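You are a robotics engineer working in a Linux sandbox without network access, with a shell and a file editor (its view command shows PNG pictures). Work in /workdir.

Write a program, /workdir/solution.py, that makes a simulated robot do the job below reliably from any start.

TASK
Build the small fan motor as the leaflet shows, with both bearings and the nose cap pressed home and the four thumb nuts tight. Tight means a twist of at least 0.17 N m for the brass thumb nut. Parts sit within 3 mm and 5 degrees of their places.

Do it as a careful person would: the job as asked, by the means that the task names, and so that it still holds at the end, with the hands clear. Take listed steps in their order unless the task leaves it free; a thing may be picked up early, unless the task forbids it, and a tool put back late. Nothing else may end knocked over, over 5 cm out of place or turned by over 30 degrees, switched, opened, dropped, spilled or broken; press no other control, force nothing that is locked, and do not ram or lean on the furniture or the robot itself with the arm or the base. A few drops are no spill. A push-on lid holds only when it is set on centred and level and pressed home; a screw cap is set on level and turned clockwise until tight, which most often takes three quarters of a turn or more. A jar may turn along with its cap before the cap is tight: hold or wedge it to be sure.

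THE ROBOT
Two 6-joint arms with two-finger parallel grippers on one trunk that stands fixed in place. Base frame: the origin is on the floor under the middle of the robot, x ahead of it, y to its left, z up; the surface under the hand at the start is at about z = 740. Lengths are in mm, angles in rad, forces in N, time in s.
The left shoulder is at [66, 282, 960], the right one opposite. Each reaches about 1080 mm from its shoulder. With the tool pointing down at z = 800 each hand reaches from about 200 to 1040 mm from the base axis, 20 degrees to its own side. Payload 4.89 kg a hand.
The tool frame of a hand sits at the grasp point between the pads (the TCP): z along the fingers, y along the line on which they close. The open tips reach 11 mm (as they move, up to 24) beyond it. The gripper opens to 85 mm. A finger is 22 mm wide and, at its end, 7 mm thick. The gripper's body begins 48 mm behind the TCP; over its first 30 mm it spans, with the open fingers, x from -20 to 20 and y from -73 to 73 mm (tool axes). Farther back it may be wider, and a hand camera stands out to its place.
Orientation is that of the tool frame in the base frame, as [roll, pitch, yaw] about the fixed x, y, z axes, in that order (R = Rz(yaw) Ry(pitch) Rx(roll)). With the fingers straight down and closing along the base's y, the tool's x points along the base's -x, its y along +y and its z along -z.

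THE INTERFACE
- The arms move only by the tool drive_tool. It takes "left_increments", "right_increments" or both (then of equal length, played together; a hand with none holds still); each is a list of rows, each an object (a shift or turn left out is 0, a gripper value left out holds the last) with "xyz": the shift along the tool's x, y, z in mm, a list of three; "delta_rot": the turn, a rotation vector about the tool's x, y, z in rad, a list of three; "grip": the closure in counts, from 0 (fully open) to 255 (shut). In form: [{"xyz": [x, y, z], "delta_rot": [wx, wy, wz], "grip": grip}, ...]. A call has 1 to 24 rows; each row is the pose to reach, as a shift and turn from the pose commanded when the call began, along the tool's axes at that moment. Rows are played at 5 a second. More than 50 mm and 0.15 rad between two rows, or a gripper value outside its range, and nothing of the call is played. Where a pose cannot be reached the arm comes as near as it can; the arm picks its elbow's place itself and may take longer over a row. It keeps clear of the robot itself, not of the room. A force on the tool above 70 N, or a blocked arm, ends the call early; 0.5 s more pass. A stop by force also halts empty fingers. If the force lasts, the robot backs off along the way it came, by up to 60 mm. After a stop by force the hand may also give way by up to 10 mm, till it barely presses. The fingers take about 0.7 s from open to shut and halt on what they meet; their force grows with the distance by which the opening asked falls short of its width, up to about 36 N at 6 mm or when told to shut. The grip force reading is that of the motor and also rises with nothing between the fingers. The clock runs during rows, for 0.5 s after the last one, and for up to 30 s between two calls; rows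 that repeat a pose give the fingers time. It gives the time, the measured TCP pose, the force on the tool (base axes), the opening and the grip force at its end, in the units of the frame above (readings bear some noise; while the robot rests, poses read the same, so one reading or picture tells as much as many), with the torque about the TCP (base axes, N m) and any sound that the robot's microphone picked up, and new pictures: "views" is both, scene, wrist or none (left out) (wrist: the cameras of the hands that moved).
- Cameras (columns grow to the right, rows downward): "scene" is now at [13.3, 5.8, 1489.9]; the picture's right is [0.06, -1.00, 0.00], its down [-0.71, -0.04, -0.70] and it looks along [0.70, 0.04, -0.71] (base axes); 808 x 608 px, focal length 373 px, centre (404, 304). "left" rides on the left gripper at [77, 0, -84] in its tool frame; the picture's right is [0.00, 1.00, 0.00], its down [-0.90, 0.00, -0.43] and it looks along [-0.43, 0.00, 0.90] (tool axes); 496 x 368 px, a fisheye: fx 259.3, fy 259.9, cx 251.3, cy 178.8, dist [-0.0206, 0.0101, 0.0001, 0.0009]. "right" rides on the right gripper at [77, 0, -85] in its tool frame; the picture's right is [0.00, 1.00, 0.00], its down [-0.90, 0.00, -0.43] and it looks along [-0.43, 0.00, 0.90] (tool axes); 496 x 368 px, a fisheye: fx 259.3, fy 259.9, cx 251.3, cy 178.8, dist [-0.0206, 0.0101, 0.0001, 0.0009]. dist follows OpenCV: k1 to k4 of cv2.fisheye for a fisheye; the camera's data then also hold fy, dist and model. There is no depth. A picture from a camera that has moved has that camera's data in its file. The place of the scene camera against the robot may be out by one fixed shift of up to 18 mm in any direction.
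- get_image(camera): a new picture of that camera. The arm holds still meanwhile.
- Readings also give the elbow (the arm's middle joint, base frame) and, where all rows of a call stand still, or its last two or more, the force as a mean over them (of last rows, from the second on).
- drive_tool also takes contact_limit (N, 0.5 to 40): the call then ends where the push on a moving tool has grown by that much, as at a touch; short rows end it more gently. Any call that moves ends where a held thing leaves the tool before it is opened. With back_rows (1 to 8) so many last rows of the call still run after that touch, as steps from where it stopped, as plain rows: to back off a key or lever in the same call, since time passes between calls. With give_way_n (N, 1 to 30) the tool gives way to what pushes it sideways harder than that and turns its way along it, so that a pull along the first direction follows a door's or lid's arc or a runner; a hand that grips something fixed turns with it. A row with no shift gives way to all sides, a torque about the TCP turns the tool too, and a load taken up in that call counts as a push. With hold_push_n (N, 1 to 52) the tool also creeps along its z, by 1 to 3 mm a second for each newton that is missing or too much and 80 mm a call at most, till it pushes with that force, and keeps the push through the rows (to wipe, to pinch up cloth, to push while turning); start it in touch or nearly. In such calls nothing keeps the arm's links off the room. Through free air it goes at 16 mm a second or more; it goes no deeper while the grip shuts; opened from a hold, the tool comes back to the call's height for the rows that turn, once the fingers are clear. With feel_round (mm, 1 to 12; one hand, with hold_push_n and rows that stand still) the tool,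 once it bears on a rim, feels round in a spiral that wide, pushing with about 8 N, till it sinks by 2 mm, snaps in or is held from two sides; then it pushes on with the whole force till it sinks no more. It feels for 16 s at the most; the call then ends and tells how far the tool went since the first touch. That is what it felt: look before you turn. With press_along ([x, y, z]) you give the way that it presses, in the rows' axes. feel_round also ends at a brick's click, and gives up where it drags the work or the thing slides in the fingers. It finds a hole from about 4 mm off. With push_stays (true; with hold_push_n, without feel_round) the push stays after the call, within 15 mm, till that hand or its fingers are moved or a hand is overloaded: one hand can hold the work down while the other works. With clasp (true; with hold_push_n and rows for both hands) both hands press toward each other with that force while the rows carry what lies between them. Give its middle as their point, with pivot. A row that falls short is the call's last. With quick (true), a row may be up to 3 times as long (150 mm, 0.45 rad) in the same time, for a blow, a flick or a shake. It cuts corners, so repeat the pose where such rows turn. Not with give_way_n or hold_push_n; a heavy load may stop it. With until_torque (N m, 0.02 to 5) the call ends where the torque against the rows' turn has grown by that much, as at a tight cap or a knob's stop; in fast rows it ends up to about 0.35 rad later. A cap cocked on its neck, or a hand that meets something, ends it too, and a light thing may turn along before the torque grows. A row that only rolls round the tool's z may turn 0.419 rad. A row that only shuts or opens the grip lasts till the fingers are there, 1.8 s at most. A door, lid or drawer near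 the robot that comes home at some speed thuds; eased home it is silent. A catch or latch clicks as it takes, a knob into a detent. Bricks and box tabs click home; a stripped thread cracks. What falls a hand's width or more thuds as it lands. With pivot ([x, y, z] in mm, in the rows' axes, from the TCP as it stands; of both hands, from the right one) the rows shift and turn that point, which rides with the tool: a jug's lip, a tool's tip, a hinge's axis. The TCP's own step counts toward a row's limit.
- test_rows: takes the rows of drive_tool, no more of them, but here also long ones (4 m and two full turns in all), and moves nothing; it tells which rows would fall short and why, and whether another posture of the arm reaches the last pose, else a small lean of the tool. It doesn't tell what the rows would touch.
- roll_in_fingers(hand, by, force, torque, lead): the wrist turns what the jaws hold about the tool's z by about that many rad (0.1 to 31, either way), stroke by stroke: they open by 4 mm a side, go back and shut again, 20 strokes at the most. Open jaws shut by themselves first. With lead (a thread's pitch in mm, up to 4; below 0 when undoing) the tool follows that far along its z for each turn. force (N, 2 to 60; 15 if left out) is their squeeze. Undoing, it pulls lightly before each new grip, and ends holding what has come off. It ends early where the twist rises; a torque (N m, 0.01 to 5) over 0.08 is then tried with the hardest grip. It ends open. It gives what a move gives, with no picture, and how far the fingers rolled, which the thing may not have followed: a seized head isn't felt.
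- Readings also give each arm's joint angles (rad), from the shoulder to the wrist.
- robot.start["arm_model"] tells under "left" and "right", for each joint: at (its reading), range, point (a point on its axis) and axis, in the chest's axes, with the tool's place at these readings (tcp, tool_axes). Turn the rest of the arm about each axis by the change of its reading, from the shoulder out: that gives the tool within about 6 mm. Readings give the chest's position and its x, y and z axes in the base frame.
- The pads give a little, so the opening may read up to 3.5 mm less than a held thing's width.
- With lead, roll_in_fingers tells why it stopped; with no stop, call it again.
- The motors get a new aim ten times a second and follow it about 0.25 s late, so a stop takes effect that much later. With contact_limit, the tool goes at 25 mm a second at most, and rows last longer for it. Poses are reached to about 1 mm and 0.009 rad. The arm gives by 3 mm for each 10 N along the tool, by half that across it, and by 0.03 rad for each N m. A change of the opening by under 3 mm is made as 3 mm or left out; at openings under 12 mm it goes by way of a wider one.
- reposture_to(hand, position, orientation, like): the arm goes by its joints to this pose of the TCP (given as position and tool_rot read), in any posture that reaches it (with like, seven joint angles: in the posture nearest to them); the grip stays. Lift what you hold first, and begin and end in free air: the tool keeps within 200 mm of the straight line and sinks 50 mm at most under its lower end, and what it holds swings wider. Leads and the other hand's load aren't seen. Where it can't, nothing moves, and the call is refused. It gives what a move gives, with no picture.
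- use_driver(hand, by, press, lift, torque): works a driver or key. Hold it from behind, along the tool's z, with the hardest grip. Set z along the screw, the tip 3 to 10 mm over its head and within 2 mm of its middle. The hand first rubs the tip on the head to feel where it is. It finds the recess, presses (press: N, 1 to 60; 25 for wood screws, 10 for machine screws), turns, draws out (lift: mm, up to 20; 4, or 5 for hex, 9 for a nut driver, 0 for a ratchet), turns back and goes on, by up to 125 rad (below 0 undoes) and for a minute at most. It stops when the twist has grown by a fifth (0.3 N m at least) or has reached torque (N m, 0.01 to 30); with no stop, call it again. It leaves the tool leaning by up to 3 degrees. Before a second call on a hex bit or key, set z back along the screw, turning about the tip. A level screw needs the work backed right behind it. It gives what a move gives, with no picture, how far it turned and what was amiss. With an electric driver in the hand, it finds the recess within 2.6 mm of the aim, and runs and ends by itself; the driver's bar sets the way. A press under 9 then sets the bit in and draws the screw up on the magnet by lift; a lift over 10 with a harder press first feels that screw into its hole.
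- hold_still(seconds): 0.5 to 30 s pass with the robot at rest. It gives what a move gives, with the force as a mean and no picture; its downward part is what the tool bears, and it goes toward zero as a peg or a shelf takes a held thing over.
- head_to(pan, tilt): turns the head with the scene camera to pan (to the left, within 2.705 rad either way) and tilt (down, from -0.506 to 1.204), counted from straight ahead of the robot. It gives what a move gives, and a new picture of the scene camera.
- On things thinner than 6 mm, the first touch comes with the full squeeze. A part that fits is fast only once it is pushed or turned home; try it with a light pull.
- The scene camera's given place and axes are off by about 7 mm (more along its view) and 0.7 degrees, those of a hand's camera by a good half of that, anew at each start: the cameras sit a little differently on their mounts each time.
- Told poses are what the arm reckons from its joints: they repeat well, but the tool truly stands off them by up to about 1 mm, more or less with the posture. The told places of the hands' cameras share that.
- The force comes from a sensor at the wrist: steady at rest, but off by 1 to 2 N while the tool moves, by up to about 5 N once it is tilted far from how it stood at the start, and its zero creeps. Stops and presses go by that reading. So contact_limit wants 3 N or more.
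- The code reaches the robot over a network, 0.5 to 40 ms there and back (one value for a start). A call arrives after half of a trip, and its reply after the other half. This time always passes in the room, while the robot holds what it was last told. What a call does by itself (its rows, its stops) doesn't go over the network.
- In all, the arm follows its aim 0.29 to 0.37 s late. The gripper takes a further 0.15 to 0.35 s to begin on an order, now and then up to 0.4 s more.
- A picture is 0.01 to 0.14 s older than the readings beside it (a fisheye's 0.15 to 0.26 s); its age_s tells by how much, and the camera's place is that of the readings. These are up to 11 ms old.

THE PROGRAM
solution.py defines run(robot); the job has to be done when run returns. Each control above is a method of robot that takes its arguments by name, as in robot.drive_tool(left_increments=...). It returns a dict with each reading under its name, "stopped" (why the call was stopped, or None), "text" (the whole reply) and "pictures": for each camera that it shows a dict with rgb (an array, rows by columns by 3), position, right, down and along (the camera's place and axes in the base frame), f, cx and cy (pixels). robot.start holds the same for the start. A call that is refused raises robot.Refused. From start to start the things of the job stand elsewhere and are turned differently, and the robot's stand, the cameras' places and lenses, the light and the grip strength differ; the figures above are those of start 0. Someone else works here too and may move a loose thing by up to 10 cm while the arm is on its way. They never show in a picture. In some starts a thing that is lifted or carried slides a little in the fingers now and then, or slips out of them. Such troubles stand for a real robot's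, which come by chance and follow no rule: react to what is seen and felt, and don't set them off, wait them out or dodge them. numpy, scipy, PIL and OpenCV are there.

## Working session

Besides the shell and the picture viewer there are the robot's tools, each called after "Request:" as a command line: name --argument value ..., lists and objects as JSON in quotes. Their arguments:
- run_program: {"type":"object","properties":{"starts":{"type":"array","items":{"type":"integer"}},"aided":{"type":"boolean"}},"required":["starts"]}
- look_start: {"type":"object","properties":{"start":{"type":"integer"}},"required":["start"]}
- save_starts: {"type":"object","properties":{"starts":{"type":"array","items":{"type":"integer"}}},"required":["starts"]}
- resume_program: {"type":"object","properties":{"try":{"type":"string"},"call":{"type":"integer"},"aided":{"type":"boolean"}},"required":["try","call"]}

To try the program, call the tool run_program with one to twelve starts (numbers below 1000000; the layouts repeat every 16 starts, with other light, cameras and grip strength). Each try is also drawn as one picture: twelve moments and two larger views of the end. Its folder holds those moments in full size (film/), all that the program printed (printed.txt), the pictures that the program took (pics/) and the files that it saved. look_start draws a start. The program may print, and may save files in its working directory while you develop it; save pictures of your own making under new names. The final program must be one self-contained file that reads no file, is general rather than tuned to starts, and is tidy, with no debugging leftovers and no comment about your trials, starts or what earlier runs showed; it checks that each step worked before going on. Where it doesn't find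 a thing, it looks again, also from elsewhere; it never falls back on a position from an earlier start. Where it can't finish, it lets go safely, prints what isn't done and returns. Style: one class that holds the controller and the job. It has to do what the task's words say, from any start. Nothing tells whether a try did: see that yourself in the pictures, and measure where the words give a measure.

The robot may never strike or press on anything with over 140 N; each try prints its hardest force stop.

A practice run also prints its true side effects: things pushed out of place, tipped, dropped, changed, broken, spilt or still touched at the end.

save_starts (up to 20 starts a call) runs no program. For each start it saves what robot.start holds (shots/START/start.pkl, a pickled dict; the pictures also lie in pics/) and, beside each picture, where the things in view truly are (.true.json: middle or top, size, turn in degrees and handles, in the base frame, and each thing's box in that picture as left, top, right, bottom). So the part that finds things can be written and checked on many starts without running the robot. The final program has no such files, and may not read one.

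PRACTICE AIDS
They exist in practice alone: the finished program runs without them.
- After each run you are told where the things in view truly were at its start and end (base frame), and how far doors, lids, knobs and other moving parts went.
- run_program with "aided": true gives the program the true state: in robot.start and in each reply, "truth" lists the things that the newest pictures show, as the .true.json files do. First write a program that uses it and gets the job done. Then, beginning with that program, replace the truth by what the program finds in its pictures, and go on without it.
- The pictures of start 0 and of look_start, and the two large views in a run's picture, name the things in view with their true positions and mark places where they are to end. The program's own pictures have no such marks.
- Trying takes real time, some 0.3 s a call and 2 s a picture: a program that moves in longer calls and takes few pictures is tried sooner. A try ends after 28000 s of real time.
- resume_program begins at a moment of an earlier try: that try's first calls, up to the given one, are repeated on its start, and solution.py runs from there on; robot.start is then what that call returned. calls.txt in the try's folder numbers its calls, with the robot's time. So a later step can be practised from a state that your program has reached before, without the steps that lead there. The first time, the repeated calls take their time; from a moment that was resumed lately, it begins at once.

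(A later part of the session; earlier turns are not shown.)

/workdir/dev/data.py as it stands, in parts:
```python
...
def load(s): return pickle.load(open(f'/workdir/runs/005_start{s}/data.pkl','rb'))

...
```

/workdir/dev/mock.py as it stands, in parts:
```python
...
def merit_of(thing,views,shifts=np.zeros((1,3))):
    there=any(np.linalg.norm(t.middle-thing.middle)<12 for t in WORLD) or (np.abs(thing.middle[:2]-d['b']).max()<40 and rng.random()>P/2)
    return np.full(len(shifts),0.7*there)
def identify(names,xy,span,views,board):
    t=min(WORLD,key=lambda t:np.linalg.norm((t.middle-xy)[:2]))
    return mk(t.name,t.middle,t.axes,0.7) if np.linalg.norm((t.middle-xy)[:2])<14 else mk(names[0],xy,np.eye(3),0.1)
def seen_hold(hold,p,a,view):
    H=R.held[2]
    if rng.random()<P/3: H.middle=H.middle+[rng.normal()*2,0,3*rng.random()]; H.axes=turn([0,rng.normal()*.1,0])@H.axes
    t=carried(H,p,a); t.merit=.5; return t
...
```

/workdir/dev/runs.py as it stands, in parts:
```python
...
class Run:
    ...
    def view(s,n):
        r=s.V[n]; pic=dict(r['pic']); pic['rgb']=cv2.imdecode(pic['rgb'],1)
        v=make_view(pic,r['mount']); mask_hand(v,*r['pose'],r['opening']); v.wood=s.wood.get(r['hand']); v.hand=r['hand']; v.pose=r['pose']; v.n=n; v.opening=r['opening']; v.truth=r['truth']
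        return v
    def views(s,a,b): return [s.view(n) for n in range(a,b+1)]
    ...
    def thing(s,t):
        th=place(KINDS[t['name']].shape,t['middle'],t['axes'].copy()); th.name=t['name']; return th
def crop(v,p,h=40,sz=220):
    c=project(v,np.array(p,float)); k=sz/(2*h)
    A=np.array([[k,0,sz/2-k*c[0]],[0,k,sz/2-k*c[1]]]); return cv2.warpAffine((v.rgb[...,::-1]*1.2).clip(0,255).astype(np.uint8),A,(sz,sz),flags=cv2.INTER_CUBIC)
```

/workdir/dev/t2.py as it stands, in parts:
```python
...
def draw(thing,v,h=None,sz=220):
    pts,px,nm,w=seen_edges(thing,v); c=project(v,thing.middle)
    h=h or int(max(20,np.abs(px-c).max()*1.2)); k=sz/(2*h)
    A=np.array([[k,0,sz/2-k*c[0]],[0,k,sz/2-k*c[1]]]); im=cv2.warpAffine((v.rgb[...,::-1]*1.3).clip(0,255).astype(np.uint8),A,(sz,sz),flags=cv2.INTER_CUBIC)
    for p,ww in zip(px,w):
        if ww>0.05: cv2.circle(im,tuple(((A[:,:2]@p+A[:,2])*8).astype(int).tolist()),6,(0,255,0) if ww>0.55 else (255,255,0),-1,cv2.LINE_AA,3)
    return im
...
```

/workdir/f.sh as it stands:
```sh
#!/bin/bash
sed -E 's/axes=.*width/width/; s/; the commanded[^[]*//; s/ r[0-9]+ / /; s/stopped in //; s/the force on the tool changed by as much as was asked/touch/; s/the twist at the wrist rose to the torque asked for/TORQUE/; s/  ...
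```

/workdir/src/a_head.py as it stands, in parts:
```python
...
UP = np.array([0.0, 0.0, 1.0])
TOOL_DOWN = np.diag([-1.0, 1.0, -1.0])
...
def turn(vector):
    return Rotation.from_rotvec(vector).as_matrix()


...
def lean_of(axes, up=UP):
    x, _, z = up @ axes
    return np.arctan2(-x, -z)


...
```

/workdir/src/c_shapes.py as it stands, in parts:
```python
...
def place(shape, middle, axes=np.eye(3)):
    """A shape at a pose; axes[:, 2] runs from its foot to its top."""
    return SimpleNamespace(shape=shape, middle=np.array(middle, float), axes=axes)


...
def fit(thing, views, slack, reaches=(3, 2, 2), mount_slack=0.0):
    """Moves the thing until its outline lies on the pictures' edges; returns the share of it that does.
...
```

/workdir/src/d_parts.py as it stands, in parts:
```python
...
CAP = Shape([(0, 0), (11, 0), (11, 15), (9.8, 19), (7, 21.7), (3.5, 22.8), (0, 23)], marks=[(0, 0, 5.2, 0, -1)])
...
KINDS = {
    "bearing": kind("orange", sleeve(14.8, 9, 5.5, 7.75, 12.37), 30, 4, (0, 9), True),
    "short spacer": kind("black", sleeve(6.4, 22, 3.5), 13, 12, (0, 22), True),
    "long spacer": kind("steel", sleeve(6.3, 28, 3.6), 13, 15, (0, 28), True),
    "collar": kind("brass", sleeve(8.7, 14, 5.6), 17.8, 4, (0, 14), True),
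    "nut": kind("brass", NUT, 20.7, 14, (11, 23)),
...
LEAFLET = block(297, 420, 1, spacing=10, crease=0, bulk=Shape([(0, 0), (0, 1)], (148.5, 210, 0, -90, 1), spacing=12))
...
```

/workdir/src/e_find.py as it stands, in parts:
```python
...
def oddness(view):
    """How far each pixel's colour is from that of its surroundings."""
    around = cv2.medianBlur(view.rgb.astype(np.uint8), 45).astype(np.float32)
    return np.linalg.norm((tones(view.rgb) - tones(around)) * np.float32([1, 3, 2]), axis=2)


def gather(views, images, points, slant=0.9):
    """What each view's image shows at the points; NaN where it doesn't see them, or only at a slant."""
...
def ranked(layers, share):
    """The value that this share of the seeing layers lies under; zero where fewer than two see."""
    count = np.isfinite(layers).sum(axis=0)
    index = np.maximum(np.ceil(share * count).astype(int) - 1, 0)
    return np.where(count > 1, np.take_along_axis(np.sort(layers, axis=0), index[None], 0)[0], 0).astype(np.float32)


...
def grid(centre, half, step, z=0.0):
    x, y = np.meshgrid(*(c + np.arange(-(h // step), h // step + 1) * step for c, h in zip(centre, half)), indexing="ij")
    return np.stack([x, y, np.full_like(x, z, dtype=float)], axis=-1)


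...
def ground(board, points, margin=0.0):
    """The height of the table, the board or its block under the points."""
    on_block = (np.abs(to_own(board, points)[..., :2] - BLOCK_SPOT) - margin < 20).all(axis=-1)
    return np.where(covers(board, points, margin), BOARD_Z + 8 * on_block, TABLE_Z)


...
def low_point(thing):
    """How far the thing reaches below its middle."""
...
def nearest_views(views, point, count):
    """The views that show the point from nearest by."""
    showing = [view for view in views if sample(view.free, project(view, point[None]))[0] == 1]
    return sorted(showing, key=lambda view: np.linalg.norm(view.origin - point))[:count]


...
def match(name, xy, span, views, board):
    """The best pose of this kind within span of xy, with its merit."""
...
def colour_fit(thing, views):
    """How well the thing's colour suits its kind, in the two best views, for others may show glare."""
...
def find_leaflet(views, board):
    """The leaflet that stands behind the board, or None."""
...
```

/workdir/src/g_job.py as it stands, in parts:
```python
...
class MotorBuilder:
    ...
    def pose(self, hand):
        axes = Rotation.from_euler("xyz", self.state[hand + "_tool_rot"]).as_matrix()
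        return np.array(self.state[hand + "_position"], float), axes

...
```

```bash
cd /workdir; for s in 32 33 35 37 39 40 41 42 43 44 45 47; do echo "== $s"; grep -E "SETBACK|SLID|STOP.*left the" runs/013_start$s/log.txt | cut -c1-170 | head -24; tail -1 runs/013_start$s/log.txt | cut -c1-60; done
```

```text
== 32
c90 v62 t260 r785 SETBACK the short spacer is not where it was
c241 v119 t660 r1407 SLID plate [-2.15 -0.    2.7 ] 0.02 0.24
c380 v167 t1472 r3549 SLID nut [ 0.01 -0.    1.95] 0.21 0.32
c394 v174 t1511 r3630 SLID nut [0.19 0.   2.04] 0.30 0.34
c485 v210 t1904 r4725 SLID cap [ 1.32  0.   -0.19] 0.26 0.45
c486 v211 t1909 r4740 SLID cap [ 1.27 -0.    0.23] 0.27 0.47
c499 v217 t1945 r4826 SLID cap [-2.17 -0.    2.21] 0.09 0.42
c500 v218 t1950 r4840 SLID cap [ 1.46 -0.    0.14] 0.29 0.48
c513 v224 t1987 r4898 SLID cap [-0.24 -0.    3.19] 0.25 0.44
c514 v225 t1992 r4907 SLID cap [ 0.24 -0.    1.09] 0.27 0.45
c527 v231 t2028 r4978 SLID cap [1.22 0.   0.07] 0.25 0.44
c528 v232 t2033 r4991 SLID cap [1.24 0.   0.06] 0.26 0.47
c541 v238 t2069 r5064 SLID cap [-0.32  0.    5.2 ] 0.26 0.45
c542 v239 t2074 r5076 SLID cap [2.34 0.   0.16] 0.25 0.49
c555 v245 t2111 r5137 SLID cap [ 4.15  0.   -3.36] 0.26 0.52
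c585 v252 t2177 r5331 confirm cap [809.9  30.2 898.5] tilt 0
== 33
c365 v157 t1578 r3937 SLID collar [-1.86  0.    2.71] 0.08 0.41
c365 v157 t1578 r3937 SETBACK the collar has slid in the fingers
c427 v176 t1722 r4239 confirm cap [660.3 -19.8 898.5] tilt 0
== 35
c103 v86 t314 r969 SETBACK the short spacer is not where it was
c192 v120 t555 r1327 SLID long spacer [ 0.09  0.   -1.12] 0.09 0.26
c253 v144 t720 r1621 STOP stopped in row 6 (left hand): the held thing left the tool; the commanded pose is now the measured one [474.5 283.5 793.8] (1.50 -2.90 0.90) 0.0
c253 v144 t720 r1621 SETBACK the bearing slipped out of the fingers
c342 v177 t1248 r2981 SLID nut [-3.   -0.    3.19] 0.02 0.39
c342 v177 t1248 r2981 SETBACK the nut has slid in the fingers
c343 v177 t1250 r2987 STOP stopped in row 7 (right hand): the held thing left the tool; the commanded pose is now the measured one [540.9  59.9 948. ] (0.80 -0.80 0.10) 0
c343 v177 t1250 r2987 SETBACK the nut slipped out of the fingers
c464 v259 t1876 r4850 found long spacer [814.5 -45.4 746.3] 
== 37
c111 v68 t325 r856 SLID short spacer [ 0.16 -0.    0.92] 0.50 0.41
c323 v145 t1035 r2372 SLID nut [-4.04 -0.    4.91] 0.02 0.41
c441 v183 t1796 r4732 confirm cap [ 710.5 -118.   898.5] til
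== 39
c359 v158 t1337 r3364 SETBACK the nut has not stayed in its place
c364 v161 t1363 r3405 SETBACK what looked like a nut is a collar
c530 v233 t1847 r4357 down nut [594.8 -40.  761.9] tilt 90 m
== 40
c78 v54 t230 r735 STOP stopped in row 15 (left hand): the held thing left the tool; the commanded pose is now the measured one [667.   67.7 929.6] (0.70 0.30 -0.50) 0.00
c78 v54 t230 r735 SETBACK the short spacer slipped out of the fingers
c159 v88 t488 r1116 SLID short spacer [-0.16  0.    0.84] 0.48 0.41
c299 v141 t860 r1789 STOP stopped in row 7 (right hand): the held thing left the tool; the commanded pose is now the measured one [ 582.5 -147.   942.7] (0.30 -1.40 0.20)
c299 v141 t860 r1789 SETBACK the plate slipped out of the fingers
c490 v207 t1929 r5095 confirm cap [653.4 -19.3 898.5] tilt 0
== 41
c38 v42 t136 r611 SETBACK the bearing cannot be brought in as it is held
c75 v53 t225 r772 STOP stopped in row 7 (left hand): the held thing left the tool; the commanded pose is now the measured one [711.3 233.  928.5] (0.10 -0.10 0.00) 0.00
c75 v53 t225 r772 SETBACK the short spacer slipped out of the fingers
c169 v90 t484 r1135 STOP stopped in row 11 (right hand): the held thing left the tool; the commanded pose is now the measured one [838.4 -52.2 928.7] (-0.80 -0.70 -0.20) 
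c169 v90 t484 r1135 SETBACK the short spacer slipped out of the fingers
c180 v97 t525 r1195 SETBACK there is no way to grip the short spacer
c184 v100 t552 r1240 SETBACK there is no way to grip the short spacer
c188 v103 t584 r1295 SETBACK there is no way to grip the short spacer
c206 v130 t668 r1464 SETBACK there is no way to grip the short spacer
c224 v157 t752 r1636 SETBACK there is no way to grip the short spacer
c242 v184 t837 r1800 SETBACK there is no way to grip the short spacer
c260 v211 t921 r1961 SETBACK there is no way to grip the short spacer
c278 v238 t1006 r2114 SETBACK there is no way to grip the short spacer
c296 v265 t1088 r2249 SETBACK there is no way to grip the short spacer
c314 v292 t1170 r2381 SETBACK there is no way to grip the short spacer
c332 v319 t1252 r2525 SETBACK there is no way to grip the short spacer
c350 v346 t1334 r2672 SETBACK there is no way to grip the short spacer
c350 v346 t1334 r2672 SETBACK there is no way to grip the sh
== 42
c439 v176 t1718 r4223 confirm cap [ 709.7 -120.4  898.5] til
== 43
c125 v73 t349 r883 SLID stator [0.62 0.   5.68] 0.00 0.67
c125 v73 t349 r883 SETBACK the stator has slid in the fingers
c325 v145 t1199 r2735 STOP stopped in row 6 (right hand): the held thing left the tool; the commanded pose is now the measured one [ 496.4 -115.8  943.1] (0.80 -0.70 1.30
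c325 v145 t1199 r2735 SETBACK the nut slipped out of the fingers
c391 v209 t1542 r3672 found long spacer [ 745.4 -346.   754.
== 44
c274 v126 t769 r1600 STOP stopped in row 6 (left hand): the held thing left the tool; the commanded pose is now the measured one [810.9  30.2 876.2] (-0.40 -0.90 -0.40) 2
c274 v126 t769 r1600 SETBACK the arm was stopped: stopped in row 6 (left hand): the held thing left the tool; the commanded pose is now the measured one
c436 v181 t1873 r4721 confirm cap [807.7  32.7 898.5] tilt 0
== 45
c61 v48 t179 r635 STOP stopped in row 10 (left hand): the held thing left the tool; the commanded pose is now the measured one [690.7 131.8 929.1] (0.60 -0.40 0.20) 0.00
c61 v48 t179 r635 SETBACK the short spacer slipped out of the fingers
c277 v129 t728 r1503 STOP stopped in row 5 (left hand): the held thing left the tool; the commanded pose is now the measured one [660.5 -19.6 878.6] (0.30 -0.80 0.30) 11.
c277 v129 t728 r1503 SETBACK the arm was stopped: stopped in row 5 (left hand): the held thing left the tool; the commanded pose is now the measured one
c368 v157 t1591 r3945 STOP stopped in row 16 (left hand): the held thing left the tool; the commanded pose is now the measured one [641.4  91.7 942.4] (1.40 1.10 1.20) 0.
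c368 v157 t1591 r3945 SETBACK the collar slipped out of the fingers
c447 v185 t1785 r4343 confirm cap [659.4 -20.7 898.5] tilt 0
== 47
c90 v60 t265 r832 SLID short spacer [-0.75  0.   -0.03] 0.09 0.34
c90 v60 t265 r832 SETBACK the short spacer has slid in the fingers
c147 v81 t418 r1041 STOP stopped in row 6 (right hand): the held thing left the tool; the commanded pose is now the measured one [645.9  92.3 812.1] (-0.30 0.00 -0.40) 0.
c147 v81 t418 r1041 SETBACK the short spacer slipped out of the fingers
c239 v119 t663 r1423 STOP stopped in row 14 (right hand): the held thing left the tool; the commanded pose is now the measured one [ 724.5 -162.6  948.4] (-0.10 0.00 0.40
c239 v119 t663 r1423 SETBACK the long spacer slipped out of the fingers
c300 v145 t826 r1707 STOP stopped in row 4 (left hand): the held thing left the tool; the commanded pose is now the measured one [903.1  12.  934.4] (-0.80 0.50 0.30) 0.0
c300 v145 t826 r1707 SETBACK the bearing slipped out of the fingers
c469 v207 t1888 r4690 SETBACK the cap is not where it was
c478 v212 t1918 r4729 SLID cap [ 0.3   0.   -0.69] 0.17 0.41
c478 v212 t1918 r4729 SETBACK the cap has slid in the fingers
c479 v212 t1920 r4737 STOP stopped in row 9 (right hand): the held thing left the tool; the commanded pose is now the measured one [647.3 -45.2 915.6] (-0.20 0.00 0.40) 0
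c479 v212 t1920 r4737 SETBACK the cap slipped out of the fingers
c512 v264 t2023 r5000 found long spacer [740.3 284.4 746.3] 
```

```bash
cd /workdir; grep -E "found|LACK" runs/013_start35/log.txt | ./f.sh 110 | head -50; cat dev/t2.py | head -30; cat dev/data.py
```

```text
c30 v38 t77 found fan [ 721. -135.  763.] tilt 0 m 0.59 [true [-1. -4. -0.] t0]
c30 v38 t77 found stator [517.5   2.1 770.5] tilt 0 m 0.69 [true [-0.5 -0.1 -0.5] t0]
c30 v38 t77 found plate [ 505.9 -122.   760.9] tilt 0 m 0.85 [true [-0.9 -0.   0.1] t0]
c30 v38 t77 found rotor [763.1 136.5 815.3] tilt 0 m 0.59 [true [-0.1  0.5 -0.3] t0]
c30 v38 t77 found bearing [711.1 340.8 756.5] tilt 0 m 0.86 [true [-0.1  0.2 -0.5] t0]
c30 v38 t77 found short spacer [712.1 400.8 763. ] tilt 0 m 0.79 [true [-0.1  0.2 -0. ] t0]
c30 v38 t77 found short spacer [804.1 355.7 763. ] tilt 0 m 0.78 [true [-0.1  0.3 -0. ] t0]
c30 v38 t77 found nut [ 626.9 -401.   752. ] tilt 0 m 0.77 
c30 v38 t77 found nut [ 617.1 -186.9  764. ] tilt 0 m 0.77 [true [-1.1 -0.1 -0. ] t0]
c30 v38 t77 found nut [ 729.2 -365.8  752. ] tilt 0 m 0.74 
c30 v38 t77 found bearing [484.4 282.7 750.6] tilt 36 m 0.74 [true [-0.4  0.3  0.4] t30]
c30 v38 t77 found nut [ 573.1 -261.9  764. ] tilt 0 m 0.72 
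c30 v38 t77 found long spacer [ 509.2 -246.8  766. ] tilt 0 m 0.72 [true [-1.2 -0.2 -0. ] t0]
c30 v38 t77 found short spacer [543.8 431.2 751. ] tilt 0 m 0.71 [true [ 0.2 -0.2 -0. ] t0]
c30 v38 t77 found long spacer [ 624.  -230.9  766. ] tilt 0 m 0.70 [true [-1.  -0.1 -0. ] t0]
c30 v38 t77 found long spacer [ 678.2 -387.9  754. ] tilt 0 m 0.68 [true [-1.2 -0.1 -0. ] t0]
c30 v38 t77 found short spacer [813.9 407.8 751. ] tilt 0 m 0.67 [true [ 0.1  0.2 -0. ] t0]
c30 v38 t77 found collar [780.1 436.1 748.7] tilt 90 m 0.62 [true [-0.1  0.9  0.3] t90]
c30 v38 t77 found long spacer [ 789.9 -356.   766. ] tilt 0 m 0.57 [true [-0.9 -0.  -0. ] t0]
c30 v38 t77 found short spacer [ 823.4 -243.5  751. ] tilt 0 m 0.37 
c30 v38 t77 found long spacer [641.3 434.1 752.5] tilt 98 m 0.33 
c30 v38 t77 found long spacer [ 642.8 -373.6  753.1] tilt 99 m 0.29 [true [ 34.2 -14.4   0.9] t0]
c30 v38 t77 found long spacer [814.3 -44.9 746.3] tilt 90 m 0.25 
c30 v38 t77 LACKING Counter({'cap': 1})
c43 v62 t134 found long spacer [481.7 -75.7 754.4] tilt 101 m 0.32 
c43 v62 t134 found long spacer [640.9 434.9 749.7] tilt 76 m 0.31 
c43 v62 t134 found long spacer [501.4 404.4 750.5] tilt 104 m 0.29 
c43 v62 t134 found long spacer [ 644.4 -373.9  746.3] tilt 90 m 0.27 [true [ 32.6 -14.1   7.7] t0]
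c43 v62 t134 found long spacer [ 877.  -395.7  746.3] tilt 90 m 0.25 
c103 v86 t314 found short spacer [606.8 463.4 751. ] tilt 0 m 0.71 [true [ 0.2  0.6 -0. ] t0]
c103 v86 t314 found long spacer [654.  488.4 746.3] tilt 90 m 0.32 
c103 v86 t314 found long spacer [637.1 434.2 746.3] tilt 90 m 0.32 
c103 v86 t314 found long spacer [509.7 412.9 751.3] tilt 80 m 0.30 
c103 v86 t314 found long spacer [637.  573.2 746.3] tilt 90 m 0.25 
c103 v86 t314 found long spacer [489.2 355.2 746.3] tilt 90 m 0.25 
c259 v148 t731 found bearing [485.7 283.5 750.5] tilt 35 m 0.83 [true [-0.7  0.5  0.5] t32]
c259 v148 t731 found long spacer [489.9 355.2 746.3] tilt 90 m 0.28 
c349 v181 t1261 found nut [562.4  57.6 764. ] tilt 0 m 0.76 
c349 v181 t1261 found long spacer [457.6   1.2 746.3] tilt 90 m 0.26 
c451 v235 t1819 found long spacer [ 654.9 -374.8  752.1] tilt 106 m 0.36 
c451 v235 t1819 found long spacer [ 502.8 -344.8  750.1] tilt 102 m 0.30 
c451 v235 t1819 found long spacer [ 796.9 -345.9  754.1] tilt 80 m 0.29 
c451 v235 t1819 found long spacer [641.6 433.8 746.3] tilt 90 m 0.29 
c464 v259 t1876 found long spacer [ 642.4 -373.7  753.8] tilt 97 m 0.33 
c464 v259 t1876 found long spacer [ 790.  -353.2  751.6] tilt 68 m 0.29 
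c464 v259 t1876 found long spacer [641.4 433.8 752.4] tilt 101 m 0.28 
c464 v259 t1876 found long spacer [814.5 -45.4 746.3] tilt 90 m 0.26 
from data import *
NAMES={'short spacer':'short spacer','long spacer':'long spacer','shaft collar':'collar','sealed bearing':'bearing','brass thumb nut':'nut','wound stator':'stator','motor front plate':'plate','cage rotor':'rotor','blue fan':'fan'}
def draw(thing,v,h=None,sz=220):
    pts,px,nm,w=seen_edges(thing,v); c=project(v,thing.middle)
    h=h or int(max(20,np.abs(px-c).max()*1.2)); k=sz/(2*h)
    A=np.array([[k,0,sz/2-k*c[0]],[0,k,sz/2-k*c[1]]]); im=cv2.warpAffine((v.rgb[...,::-1]*1.3).clip(0,255).astype(np.uint8),A,(sz,sz),flags=cv2.INTER_CUBIC)
    for p,ww in zip(px,w):
        if ww>0.05: cv2.circle(im,tuple(((A[:,:2]@p+A[:,2])*8).astype(int).tolist()),6,(0,255,0) if ww>0.55 else (255,255,0),-1,cv2.LINE_AA,3)
    return im
if __name__=='__main__':
    d=load(25); V=views_of(25,d,'close'); out=[]; done=set()
    for i in range(0,len(V),3):
        t=V[i].thing; n=NAMES[t['name']]
        if t['tilt']==0 and n not in done:
            done.add(n); sh=KINDS[n].shape
            th=place(sh,[*t['centre'][:2],t['foot_top_z'][0]+sh.height/2],turn(UP*np.radians(t['yaw'])))
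            t0=time.time(); q=fit(th,V[i:i+3],np.diag([3,3,1,.001,.001,.05]),(5,3,2,2)); s,L=support(th,V[i:i+3])
            print(n,th.middle-t['centre'],round(q,2),s/L,round(L),round(time.time()-t0,3))
            out.append(np.vstack([draw(th,v) for v in V[i:i+3]]))
    cv2.imwrite('../m0.png',np.hstack(out))
import pickle,glob,time,json,sys
for _f in sorted(glob.glob('/workdir/src/[a-g]_*.py')): exec(compile(open(_f).read(),_f,'exec'))
np.set_printoptions(suppress=True,linewidth=200,precision=2)
STARTS=[16,19,21,23,24,25,26,27,28,29,30,31]
M=pickle.load(open('/workdir/dev/mounts.pkl','rb'))
def load(s): return pickle.load(open(f'/workdir/runs/005_start{s}/data.pkl','rb'))

def views_of(s,d,tag,hands=HANDS):
    out=[]
    for l in d['log']:
        if l['tag']==tag:
            for h,p in l['pics'].items():
                if h in hands:
                    v=make_view(p,M[str(s),h][3:]); r=l['r']; v.thing=l.get('thing')
                    mask_hand(v,np.array(r[h+'_position']),Rotation.from_euler('xyz',r[h+'_tool_rot']).as_matrix(),r[h+'_opening']); out.append(v)
    return out
def png(view,scale=1):
    return cv2.resize(view.rgb[...,::-1].clip(0,255).astype(np.uint8),None,fx=scale,fy=scale,interpolation=cv2.INTER_CUBIC)
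```

```bash
cd /workdir/dev; cat > v1.py <<'E'
from runs import *
D={**pickle.load(open('D0.pkl','rb')),**pickle.load(open('D1.pkl','rb'))}
for t in D[19]['T']:
    if t[0]=='cap': print(t); P=t[1]; A=t[2]
r=Run('013_start35'); V=r.views(15,38)
near=nearest_views(V,P,6)
th=identify([n for n,p in KINDS.items() if not p.blob],P,9,near[:4],r.board); print(th.name,th.middle,th.merit)
c=match('cap',P,9,near[:4],r.board); print(c.middle,c.axes[:,2],c.merit,colour_fit(c,near[:4]))
pts=grid(P,(30,30),2.); pts[...,2]=ground(r.board,pts)
big=grid(P,(60,60),2.); big[...,2]=ground(r.board,big)
heat=ranked(gather(V,[oddness(v) for v in V],big+UP*8),0.35)
h2=cv2.GaussianBlur(heat,(0,0),1.8)-cv2.medianBlur(np.uint8(np.clip(100*heat,0,255)),25)/100
print(h2[20:41:2,20:41:2])
cv2.imwrite('../m0.png',np.vstack([np.hstack([crop(v,P) for v in near]),np.hstack([draw(c,v,40) for v in near])]))
E
python3 v1.py
```

```text
('cap', array([ 829.24, -245.13,  751.  ]), array([[-0.  , -0.99,  0.11],
       [ 0.  ,  0.11,  0.99],
       [-1.  ,  0.  , -0.  ]]), np.float64(0.4554416004457908))
('cap', array([482.45, 362.92, 752.23]), array([[-0.18,  0.  , -0.98],
       [-0.  , -1.  , -0.  ],
       [-0.98, -0.  ,  0.18]]), np.float64(0.28716283785549823))
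long spacer [488.54 359.73 751.13] 0.19811080048883042
[481.66 357.   748.74] [-0.95  0.    0.32] 0.3105614834515582 0.05367939
[[ 0.01  0.01  0.02  0.01  0.01  0.01 -0.   -0.    0.01  0.02  0.02]
 [-0.01 -0.   -0.   -0.01 -0.01 -0.01 -0.01 -0.01  0.01  0.02  0.02]
 [-0.01 -0.01 -0.01 -0.01 -0.01 -0.01 -0.01 -0.    0.01  0.02  0.01]
 [-0.01 -0.01 -0.01 -0.01 -0.01 -0.01 -0.01 -0.01 -0.    0.    0.  ]
 [-0.02 -0.02 -0.02 -0.02 -0.01 -0.02 -0.02 -0.02 -0.02 -0.02 -0.02]
 [ 0.    0.    0.01  0.01  0.01  0.01  0.    0.   -0.   -0.   -0.  ]
 [ 0.07  0.08  0.08  0.08  0.08  0.08  0.07  0.07  0.06  0.07  0.07]
 [ 0.12  0.13  0.14  0.14  0.13  0.13  0.13  0.13  0.13  0.13  0.13]
 [ 0.1   0.1   0.11  0.1   0.09  0.1   0.1   0.11  0.12  0.11  0.11]
 [ 0.03  0.03  0.03  0.03  0.03  0.03  0.04  0.05  0.05  0.05  0.04]
 [ 0.   -0.   -0.   -0.   -0.   -0.01 -0.01 -0.    0.    0.   -0.01]]
```

View /workdir/m0.png

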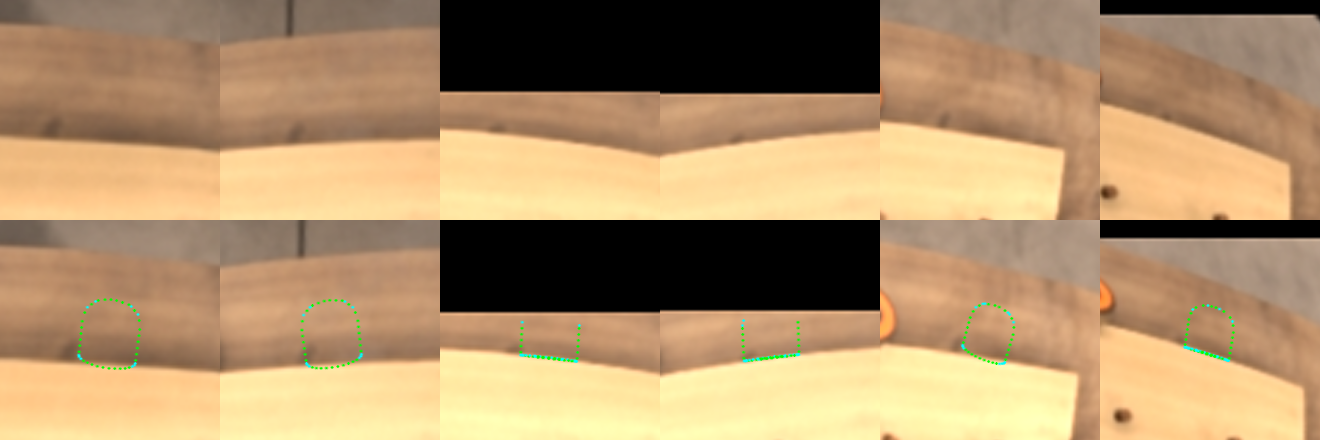

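```bash
cd /workdir/dev; cat > v1.py <<'E'
from runs import *
P=np.array([829.24,-245.13,751.])
r=Run('013_start35'); rows=[]
for a,b in ((15,38),(39,62)):
    V=r.views(a,b)
    near=nearest_views(V,P,6)
    for n in ('cap','short spacer'):
        c=match(n,P,9,near[:4],r.board); print(n,c.middle,c.axes[:,2],c.merit,colour_fit(c,near[:4]))
    c=match('cap',P,9,near[:4],r.board)
    big=grid(P,(60,60),2.); big[...,2]=ground(r.board,big)
    heat=ranked(gather(V,[oddness(v) for v in V],big+UP*8),0.35)
    h2=cv2.GaussianBlur(heat,(0,0),1.8)-cv2.medianBlur(np.uint8(np.clip(100*heat,0,255)),25)/100
    print(h2[24:37:2,24:37:2])
    rows+=[np.hstack([crop(v,P,30) for v in near]),np.hstack([draw(c,v,30) for v in near])]
cv2.imwrite('../m0.png',np.vstack(rows))
E
python3 v1.py
```

```text
cap [ 824.92 -244.23  751.5 ] [ 0.  0. -1.] 0.37477470971101823 0.99268436
short spacer [ 824.63 -243.98  751.01] [-0.  0.  1.] 0.34480191927110215 1.0
[[ 0.08  0.14  0.19  0.21  0.21  0.19  0.13]
 [ 0.03  0.15  0.21  0.24  0.27  0.25  0.16]
 [ 0.05  0.22  0.29  0.28  0.35  0.37  0.24]
 [ 0.06  0.27  0.34  0.3   0.36  0.4   0.27]
 [ 0.01  0.19  0.25  0.23  0.25  0.28  0.18]
 [-0.06  0.04  0.11  0.12  0.12  0.11  0.05]
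 [-0.1  -0.05 -0.01  0.01  0.01  0.   -0.03]]
cap [ 820.64 -244.2   751.5 ] [-0.  0. -1.] 0.4708387034470388 0.85285807
short spacer [ 823.59 -244.26  751.  ] [-0. -0.  1.] 0.3337136578273026 1.0
[[ 0.12  0.18  0.26  0.28  0.26  0.21  0.16]
 [ 0.05  0.15  0.23  0.25  0.24  0.2   0.11]
 [ 0.    0.16  0.23  0.24  0.28  0.28  0.17]
 [ 0.01  0.21  0.25  0.25  0.31  0.35  0.23]
 [-0.01  0.17  0.22  0.2   0.26  0.32  0.22]
 [-0.06  0.07  0.12  0.11  0.13  0.17  0.11]
 [-0.06 -0.01  0.03  0.01  0.02  0.03  0.01]]
```

View /workdir/m0.png

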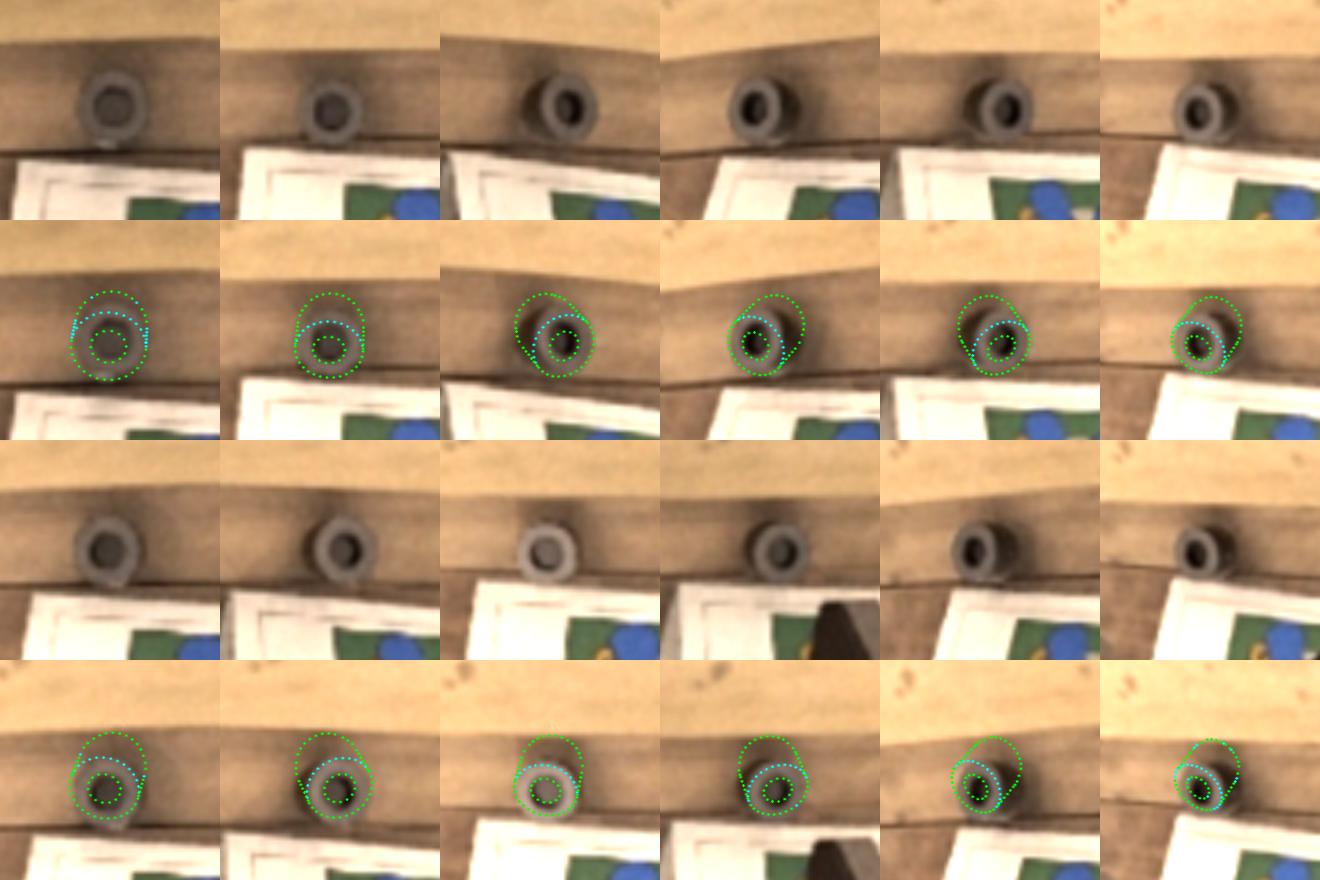

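```bash
cd /workdir/dev; cat > v1.py <<'E'
from runs import *
P=np.array([825.24,-244.13,751.])
r=Run('013_start35'); rows=[]
for a,b in ((15,38),(39,62),(212,235),(236,259)):
    V=r.views(a,b)
    near=nearest_views(V,P,6); res=[]
    sh=grid((0,0),(10,10),1.25).reshape(-1,3)
    for tilt in (0,0.2,0.4,0.6,0.8,1.0):
      for az in np.arange(0,6.28,0.5)[:1 if tilt==0 else 99]:
        th=place(CAP,[*P[:2],740],turn(np.array([np.cos(az),np.sin(az),0])*tilt)@TOOL_DOWN); th.middle[2]+=low_point(th)
        m=merit_of(th,near,sh); th.middle+=sh[m.argmax()]; res.append((m.max(),tilt,az,th))
    res.sort(key=lambda e:-e[0])
    for m,tilt,az,th in res[:3]:
        fit(th,near,np.diag([2,2,1.5,.1,.1,.1])); print(round(m,2),tilt,az,th.middle,th.axes[:,2],merit_of(th,near),th.middle[2]-low_point(th))
    rows+=[np.hstack([draw(res[0][3],v,30) for v in near])]
    print()
cv2.imwrite('../m0.png',np.vstack(rows))
lf=find_leaflet(r.views(15,38),r.board); print(lf.middle-lf.axes[:,0]*LEAFLET.slab[0],lf.axes, r.board.middle)
E
python3 v1.py
```

```text
0.56 0.6 4.5 [ 829.19 -244.72  752.76] [ 0.54 -0.05 -0.84] [0.59] 740.3933706833293
0.55 0.4 4.5 [ 829.   -244.67  752.79] [ 0.52 -0.05 -0.85] [0.59] 740.4335590027478
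0.53 0.6 5.0 [ 829.22 -244.54  752.75] [ 0.54 -0.03 -0.84] [0.59] 740.3846663211058

0.6 0.6 4.5 [ 829.17 -244.36  753.07] [ 0.56 -0.04 -0.83] [0.61] 740.6969662886652
0.56 0.4 4.5 [ 828.98 -244.3   752.93] [ 0.54 -0.04 -0.84] [0.61] 740.5620403465474
0.56 0.4 5.0 [ 828.92 -244.02  752.89] [ 0.54 -0.01 -0.84] [0.61] 740.5255552227886

0.57 0.6 4.5 [ 829.05 -244.95  752.05] [ 0.52 -0.06 -0.85] [0.58] 739.6966742591686
0.55 0.4 4.5 [ 828.93 -244.84  751.93] [ 0.5  -0.05 -0.86] [0.59] 739.5945162359183
0.54 0.4 5.0 [ 828.93 -244.73  751.91] [ 0.5  -0.03 -0.87] [0.59] 739.5735481160968

0.56 0.6 4.5 [ 829.45 -244.52  752.03] [ 0.54 -0.04 -0.84] [0.59] 739.6688059578738
0.54 0.6 5.0 [ 829.48 -244.25  752.09] [ 0.54 -0.02 -0.84] [0.59] 739.7265686282918
0.54 0.4 4.5 [ 829.42 -244.55  752.01] [ 0.53 -0.04 -0.85] [0.59] 739.6568896536268

[870.75 -67.25 740.51] [[ 0.31  0.09 -0.95]
 [-0.03  1.    0.09]
 [ 0.95 -0.    0.31]] [650.14  29.91 746.  ]
```

View /workdir/m0.png

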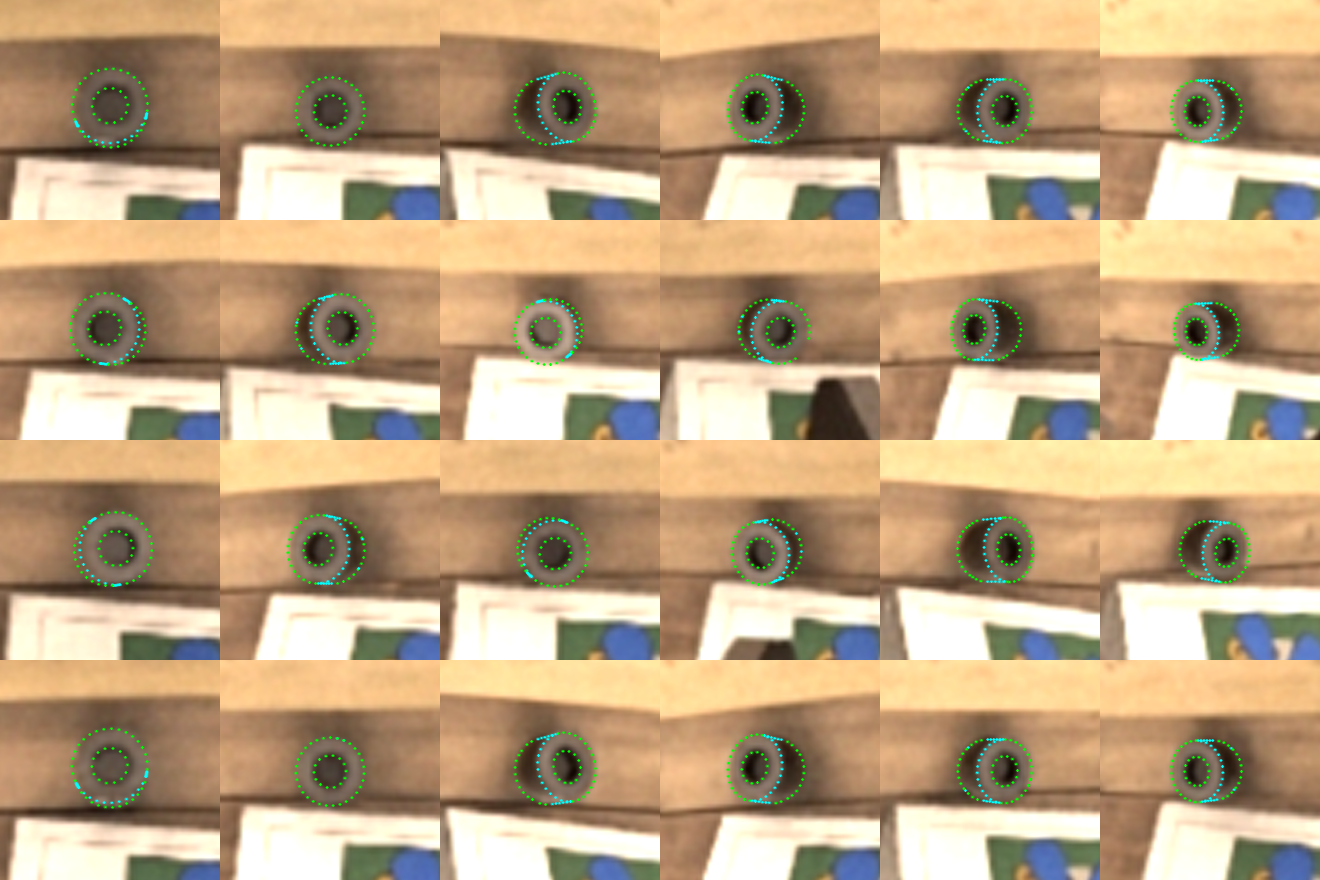

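```bash
cd /workdir; sed -n '/STEP 19/,$p' runs/013_start32/log.txt | grep -vE "carried|base " | ./f.sh 170 | head -48; for s in 33 37 39 40 41 42 43 44 45 47; do grep "found cap" runs/013_start$s/log.txt | ./f.sh 100 | head -2; done
```

```text
c462 v199 t1839 === STEP 19 cap
c466 v202 t1856 examine cap [ 974.9 -306.4  751. ] tilt 90 m 0.58  [ 4.21  0.55 -0.  ] (0.47 0.42 0.56)
c466 v202 t1856 plan right False [ 967.07 -305.37  771.38] -0.14 0.26 40 (20.00 15.15 0.83) 197.19
c467 v203 t1860 examine cap [ 974.9 -306.4  751. ] tilt 90 m 0.60  [-0.02 -0.01 -0.  ] (0.47 0.41 0.56 0.52)
c467 v203 t1860 plan right False [ 967.06 -305.31  771.38] -0.14 0.26 40 (20.00 15.15 0.83) 197.21
c469 v203 t1865 at part cap [ 974.9 -306.4  751. ] tilt 90 m 0.60  [-0.06 -0.09  0.12]
c470 v203 t1867 held name=cap middle=[-2.34  0.   21.85] width=22 lean=1.83 twist=0.00 22.10 38.60
c472 v204 t1869 hold cap [-0.16 -0.   -0.23] 0.01 0.29
c472 v204 t1869 put down [ 694.82 -179.86  752.  ] 0 0.26 False
c473 v205 t1873 hold cap [-0.44  0.   -0.13] 0.02 0.34
c474 v205 t1876 STOP row 13 (right hand): touch[ 687.1 -179.6  782.8] (1.90 0.90 0.00) 22.10
c474 v205 t1876 down cap [ 695.  -179.6  762.3] tilt 90 m 0.00  [ 0.2   0.26 -0.7 ]
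c476 v205 t1880 === STEP 19 cap
c479 v208 t1891 examine cap [ 694.9 -176.6  763. ] tilt 90 m 0.67  [-0.09  3.   -0.01] (0.54 0.50 0.61)
c479 v208 t1891 plan right False [ 703.47 -176.56  777.58] 0.00 -0.79 40 (20.00 11.16 0.67) 114.76
c480 v209 t1896 examine cap [ 694.9 -176.6  763. ] tilt 90 m 0.70  [0.05 0.01 0.  ] (0.54 0.49 0.61 0.55)
c480 v209 t1896 plan right False [ 703.52 -176.54  777.58] 0.00 -0.79 40 (20.00 11.16 0.67) 114.77
c482 v209 t1900 at part cap [ 694.9 -176.6  763. ] tilt 90 m 0.70  [ 0.58 -0.16  0.12]
c483 v209 t1902 held name=cap middle=[-3.98  0.   16.86] width=22 lean=0.78 twist=0.00 22.10 38.60
c485 v210 t1904 SLID cap [ 1.32  0.   -0.19] 0.26 0.45
c485 v210 t1904 put down [ 694.82 -179.86  752.  ] 0 0.52 True
c486 v211 t1909 SLID cap [ 1.27 -0.    0.23] 0.27 0.47
c486 v211 t1909 put down [ 694.82 -179.86  752.  ] 0 -0.51 False
c487 v212 t1914 hold cap [0.53 0.   0.3 ] 0.03 0.47
c488 v212 t1917 STOP row 12 (right hand): touch[ 700.8 -179.5  781.7] (0.70 -0.90 -0.70) 22.10
c488 v212 t1917 down cap [ 694.8 -179.5  765.5] tilt 90 m 0.00  [-0.07  0.36  2.49]
c490 v212 t1920 === STEP 19 cap
c493 v215 t1932 examine cap [ 698.8 -177.2  763. ] tilt 90 m 0.68  [ 4.07  2.31 -0.02] (0.53 0.53 0.62)
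c493 v215 t1932 plan right False [ 707.42 -176.99  777.58] 0.03 -0.79 40 (20.00 11.16 0.63) 114.79
c494 v216 t1937 examine cap [ 698.9 -177.2  763. ] tilt 90 m 0.71  [ 0.05  0.03 -0.  ] (0.54 0.52 0.62 0.56)
c494 v216 t1937 plan right False [ 707.47 -176.95  777.58] 0.03 -0.79 40 (20.00 11.16 0.63) 114.79
c496 v216 t1941 at part cap [ 698.9 -177.2  763. ] tilt 90 m 0.71  [-0.17 -0.35 -0.48]
c497 v216 t1943 held name=cap middle=[-4.12  0.   16.03] width=22 lean=0.78 twist=0.00 22.10 39.10
c499 v217 t1945 SLID cap [-2.17 -0.    2.21] 0.09 0.42
c499 v217 t1945 put down [ 694.82 -179.86  752.  ] 0 0.52 True
c500 v218 t1950 SLID cap [ 1.46 -0.    0.14] 0.29 0.48
c500 v218 t1950 put down [ 694.82 -179.86  752.  ] 0 -0.50 False
c501 v219 t1955 hold cap [0.95 0.   0.34] 0.04 0.47
c502 v219 t1958 STOP row 11 (right hand): touch[ 700.1 -180.5  781.1] (1.10 -1.70 -1.00) 22.10
c502 v219 t1958 down cap [ 693.6 -180.4  765.8] tilt 88 m 0.00  [-0.2  -0.64  2.66]
c504 v219 t1961 === STEP 19 cap
c507 v222 t1974 examine cap [ 698.5 -178.6  763. ] tilt 90 m 0.67  [ 4.92  1.79 -0.46] (0.54 0.51 0.61)
c507 v222 t1974 plan right False [ 707.11 -178.71  777.58] -0.01 -0.79 40 (20.00 11.16 0.65) 114.73
c508 v223 t1978 examine cap [ 698.5 -178.6  763. ] tilt 90 m 0.70  [-0.03  0.04  0.  ] (0.53 0.51 0.61 0.56)
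c508 v223 t1978 plan right False [ 707.08 -178.66  777.58] -0.01 -0.79 40 (20.00 11.16 0.65) 114.73
c510 v223 t1983 at part cap [ 698.5 -178.6  763. ] tilt 90 m 0.70  [ 0.52 -0.44 -0.28]
c511 v223 t1985 held name=cap middle=[-3.7   0.   16.54] width=22 lean=0.78 twist=0.00 22.10 38.60
c513 v224 t1987 SLID cap [-0.24 -0.    3.19] 0.25 0.44
c30 v38 t78 found cap [ 670.8 -329.9  763.5] tilt 0 m 0.84 
c30 v38 t80 found cap [ 910.1 -407.1  751. ] tilt 90 m 0.69 
c30 v38 t77 found cap [ 584.7 -297.7  763.5] tilt 0 m 0.82 
c30 v38 t77 found cap [532.4 285.2 748.9] tilt 72 m 0.26 
c30 v38 t79 found cap [ 817.  -313.1  751.5] tilt 0 m 0.65 
c30 v38 t80 found cap [ 824.6 -280.1  763.5] tilt 0 m 0.83 
c202 v127 t623 found cap [1058.5  238.1  751. ] tilt 90 m 0.34 
c30 v38 t76 found cap [ 840.8 -164.4  763.5] tilt 0 m 0.77 
c30 v38 t78 found cap [ 567.  -196.1  763.5] tilt 0 m 0.81 
c378 v185 t1486 found cap [587.  433.2 746.4] tilt 73 m 0.31 
c30 v38 t83 found cap [1026.3 -308.1  751. ] tilt 90 m 0.75 
c30 v38 t76 found cap [ 866.1 -137.   751. ] tilt 90 m 0.68 
c30 v38 t80 found cap [ 670.9 -354.1  763.5] tilt 0 m 0.81 
c469 v207 t1888 found cap [ 646.3 -404.4  763.5] tilt 0 m 0.80 
```

```bash
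cd /workdir/dev; cat > v2.py <<'E'
from runs import *
r=Run('013_start32'); top=[];bot=[]
for n in (204,205,210,211,212,218):
    t=[t for t in r.T if t['tag']=='carried' and t['n']==n][0]; v=r.view(n); th=r.thing(t)
    s=seen_hold(SimpleNamespace(**t['hold']),*v.pose,v)
    top.append(crop(v,th.middle,45)); bot.append(draw(th,v,45)); print(n,t['hold']['lean'],lean_of(v.pose[1]),merit_of(th,[v]),s.merit,s.axes[:,2]@v.pose[1],th.axes[:,2]@v.pose[1])
    bot[-1]=np.vstack([bot[-1],draw(s,v,45)])
cv2.imwrite('../m0.png',np.vstack([np.hstack(top),np.hstack(bot)]))
E
python3 v2.py
```

```text
204 1.832801006513438 0.26200031728880874 [0.28] 0.29475788131553465 [-0.96 -0.    0.27] [-0.97 -0.    0.26]
205 1.832801006513438 0.2600000436308368 [0.32] 0.3359263239181612 [-0.97  0.    0.24] [-0.97  0.    0.26]
210 0.7817867583941146 -0.7890006341201761 [0.21] 0.45452368251947006 [-0.87 -0.   -0.5 ] [-0.7   0.   -0.71]
211 0.7817867583941146 0.5180005455938659 [0.24] 0.47249606711666997 [-0.87 -0.   -0.49] [-0.7  -0.   -0.71]
212 1.0560604407733867 -0.5110005410157804 [0.39] 0.4683903928407632 [-0.85  0.   -0.52] [-0.87 -0.   -0.49]
218 0.7797871573961888 0.5200000757273516 [0.27] 0.4756847021553293 [-0.88  0.   -0.48] [-0.7   0.   -0.71]
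```

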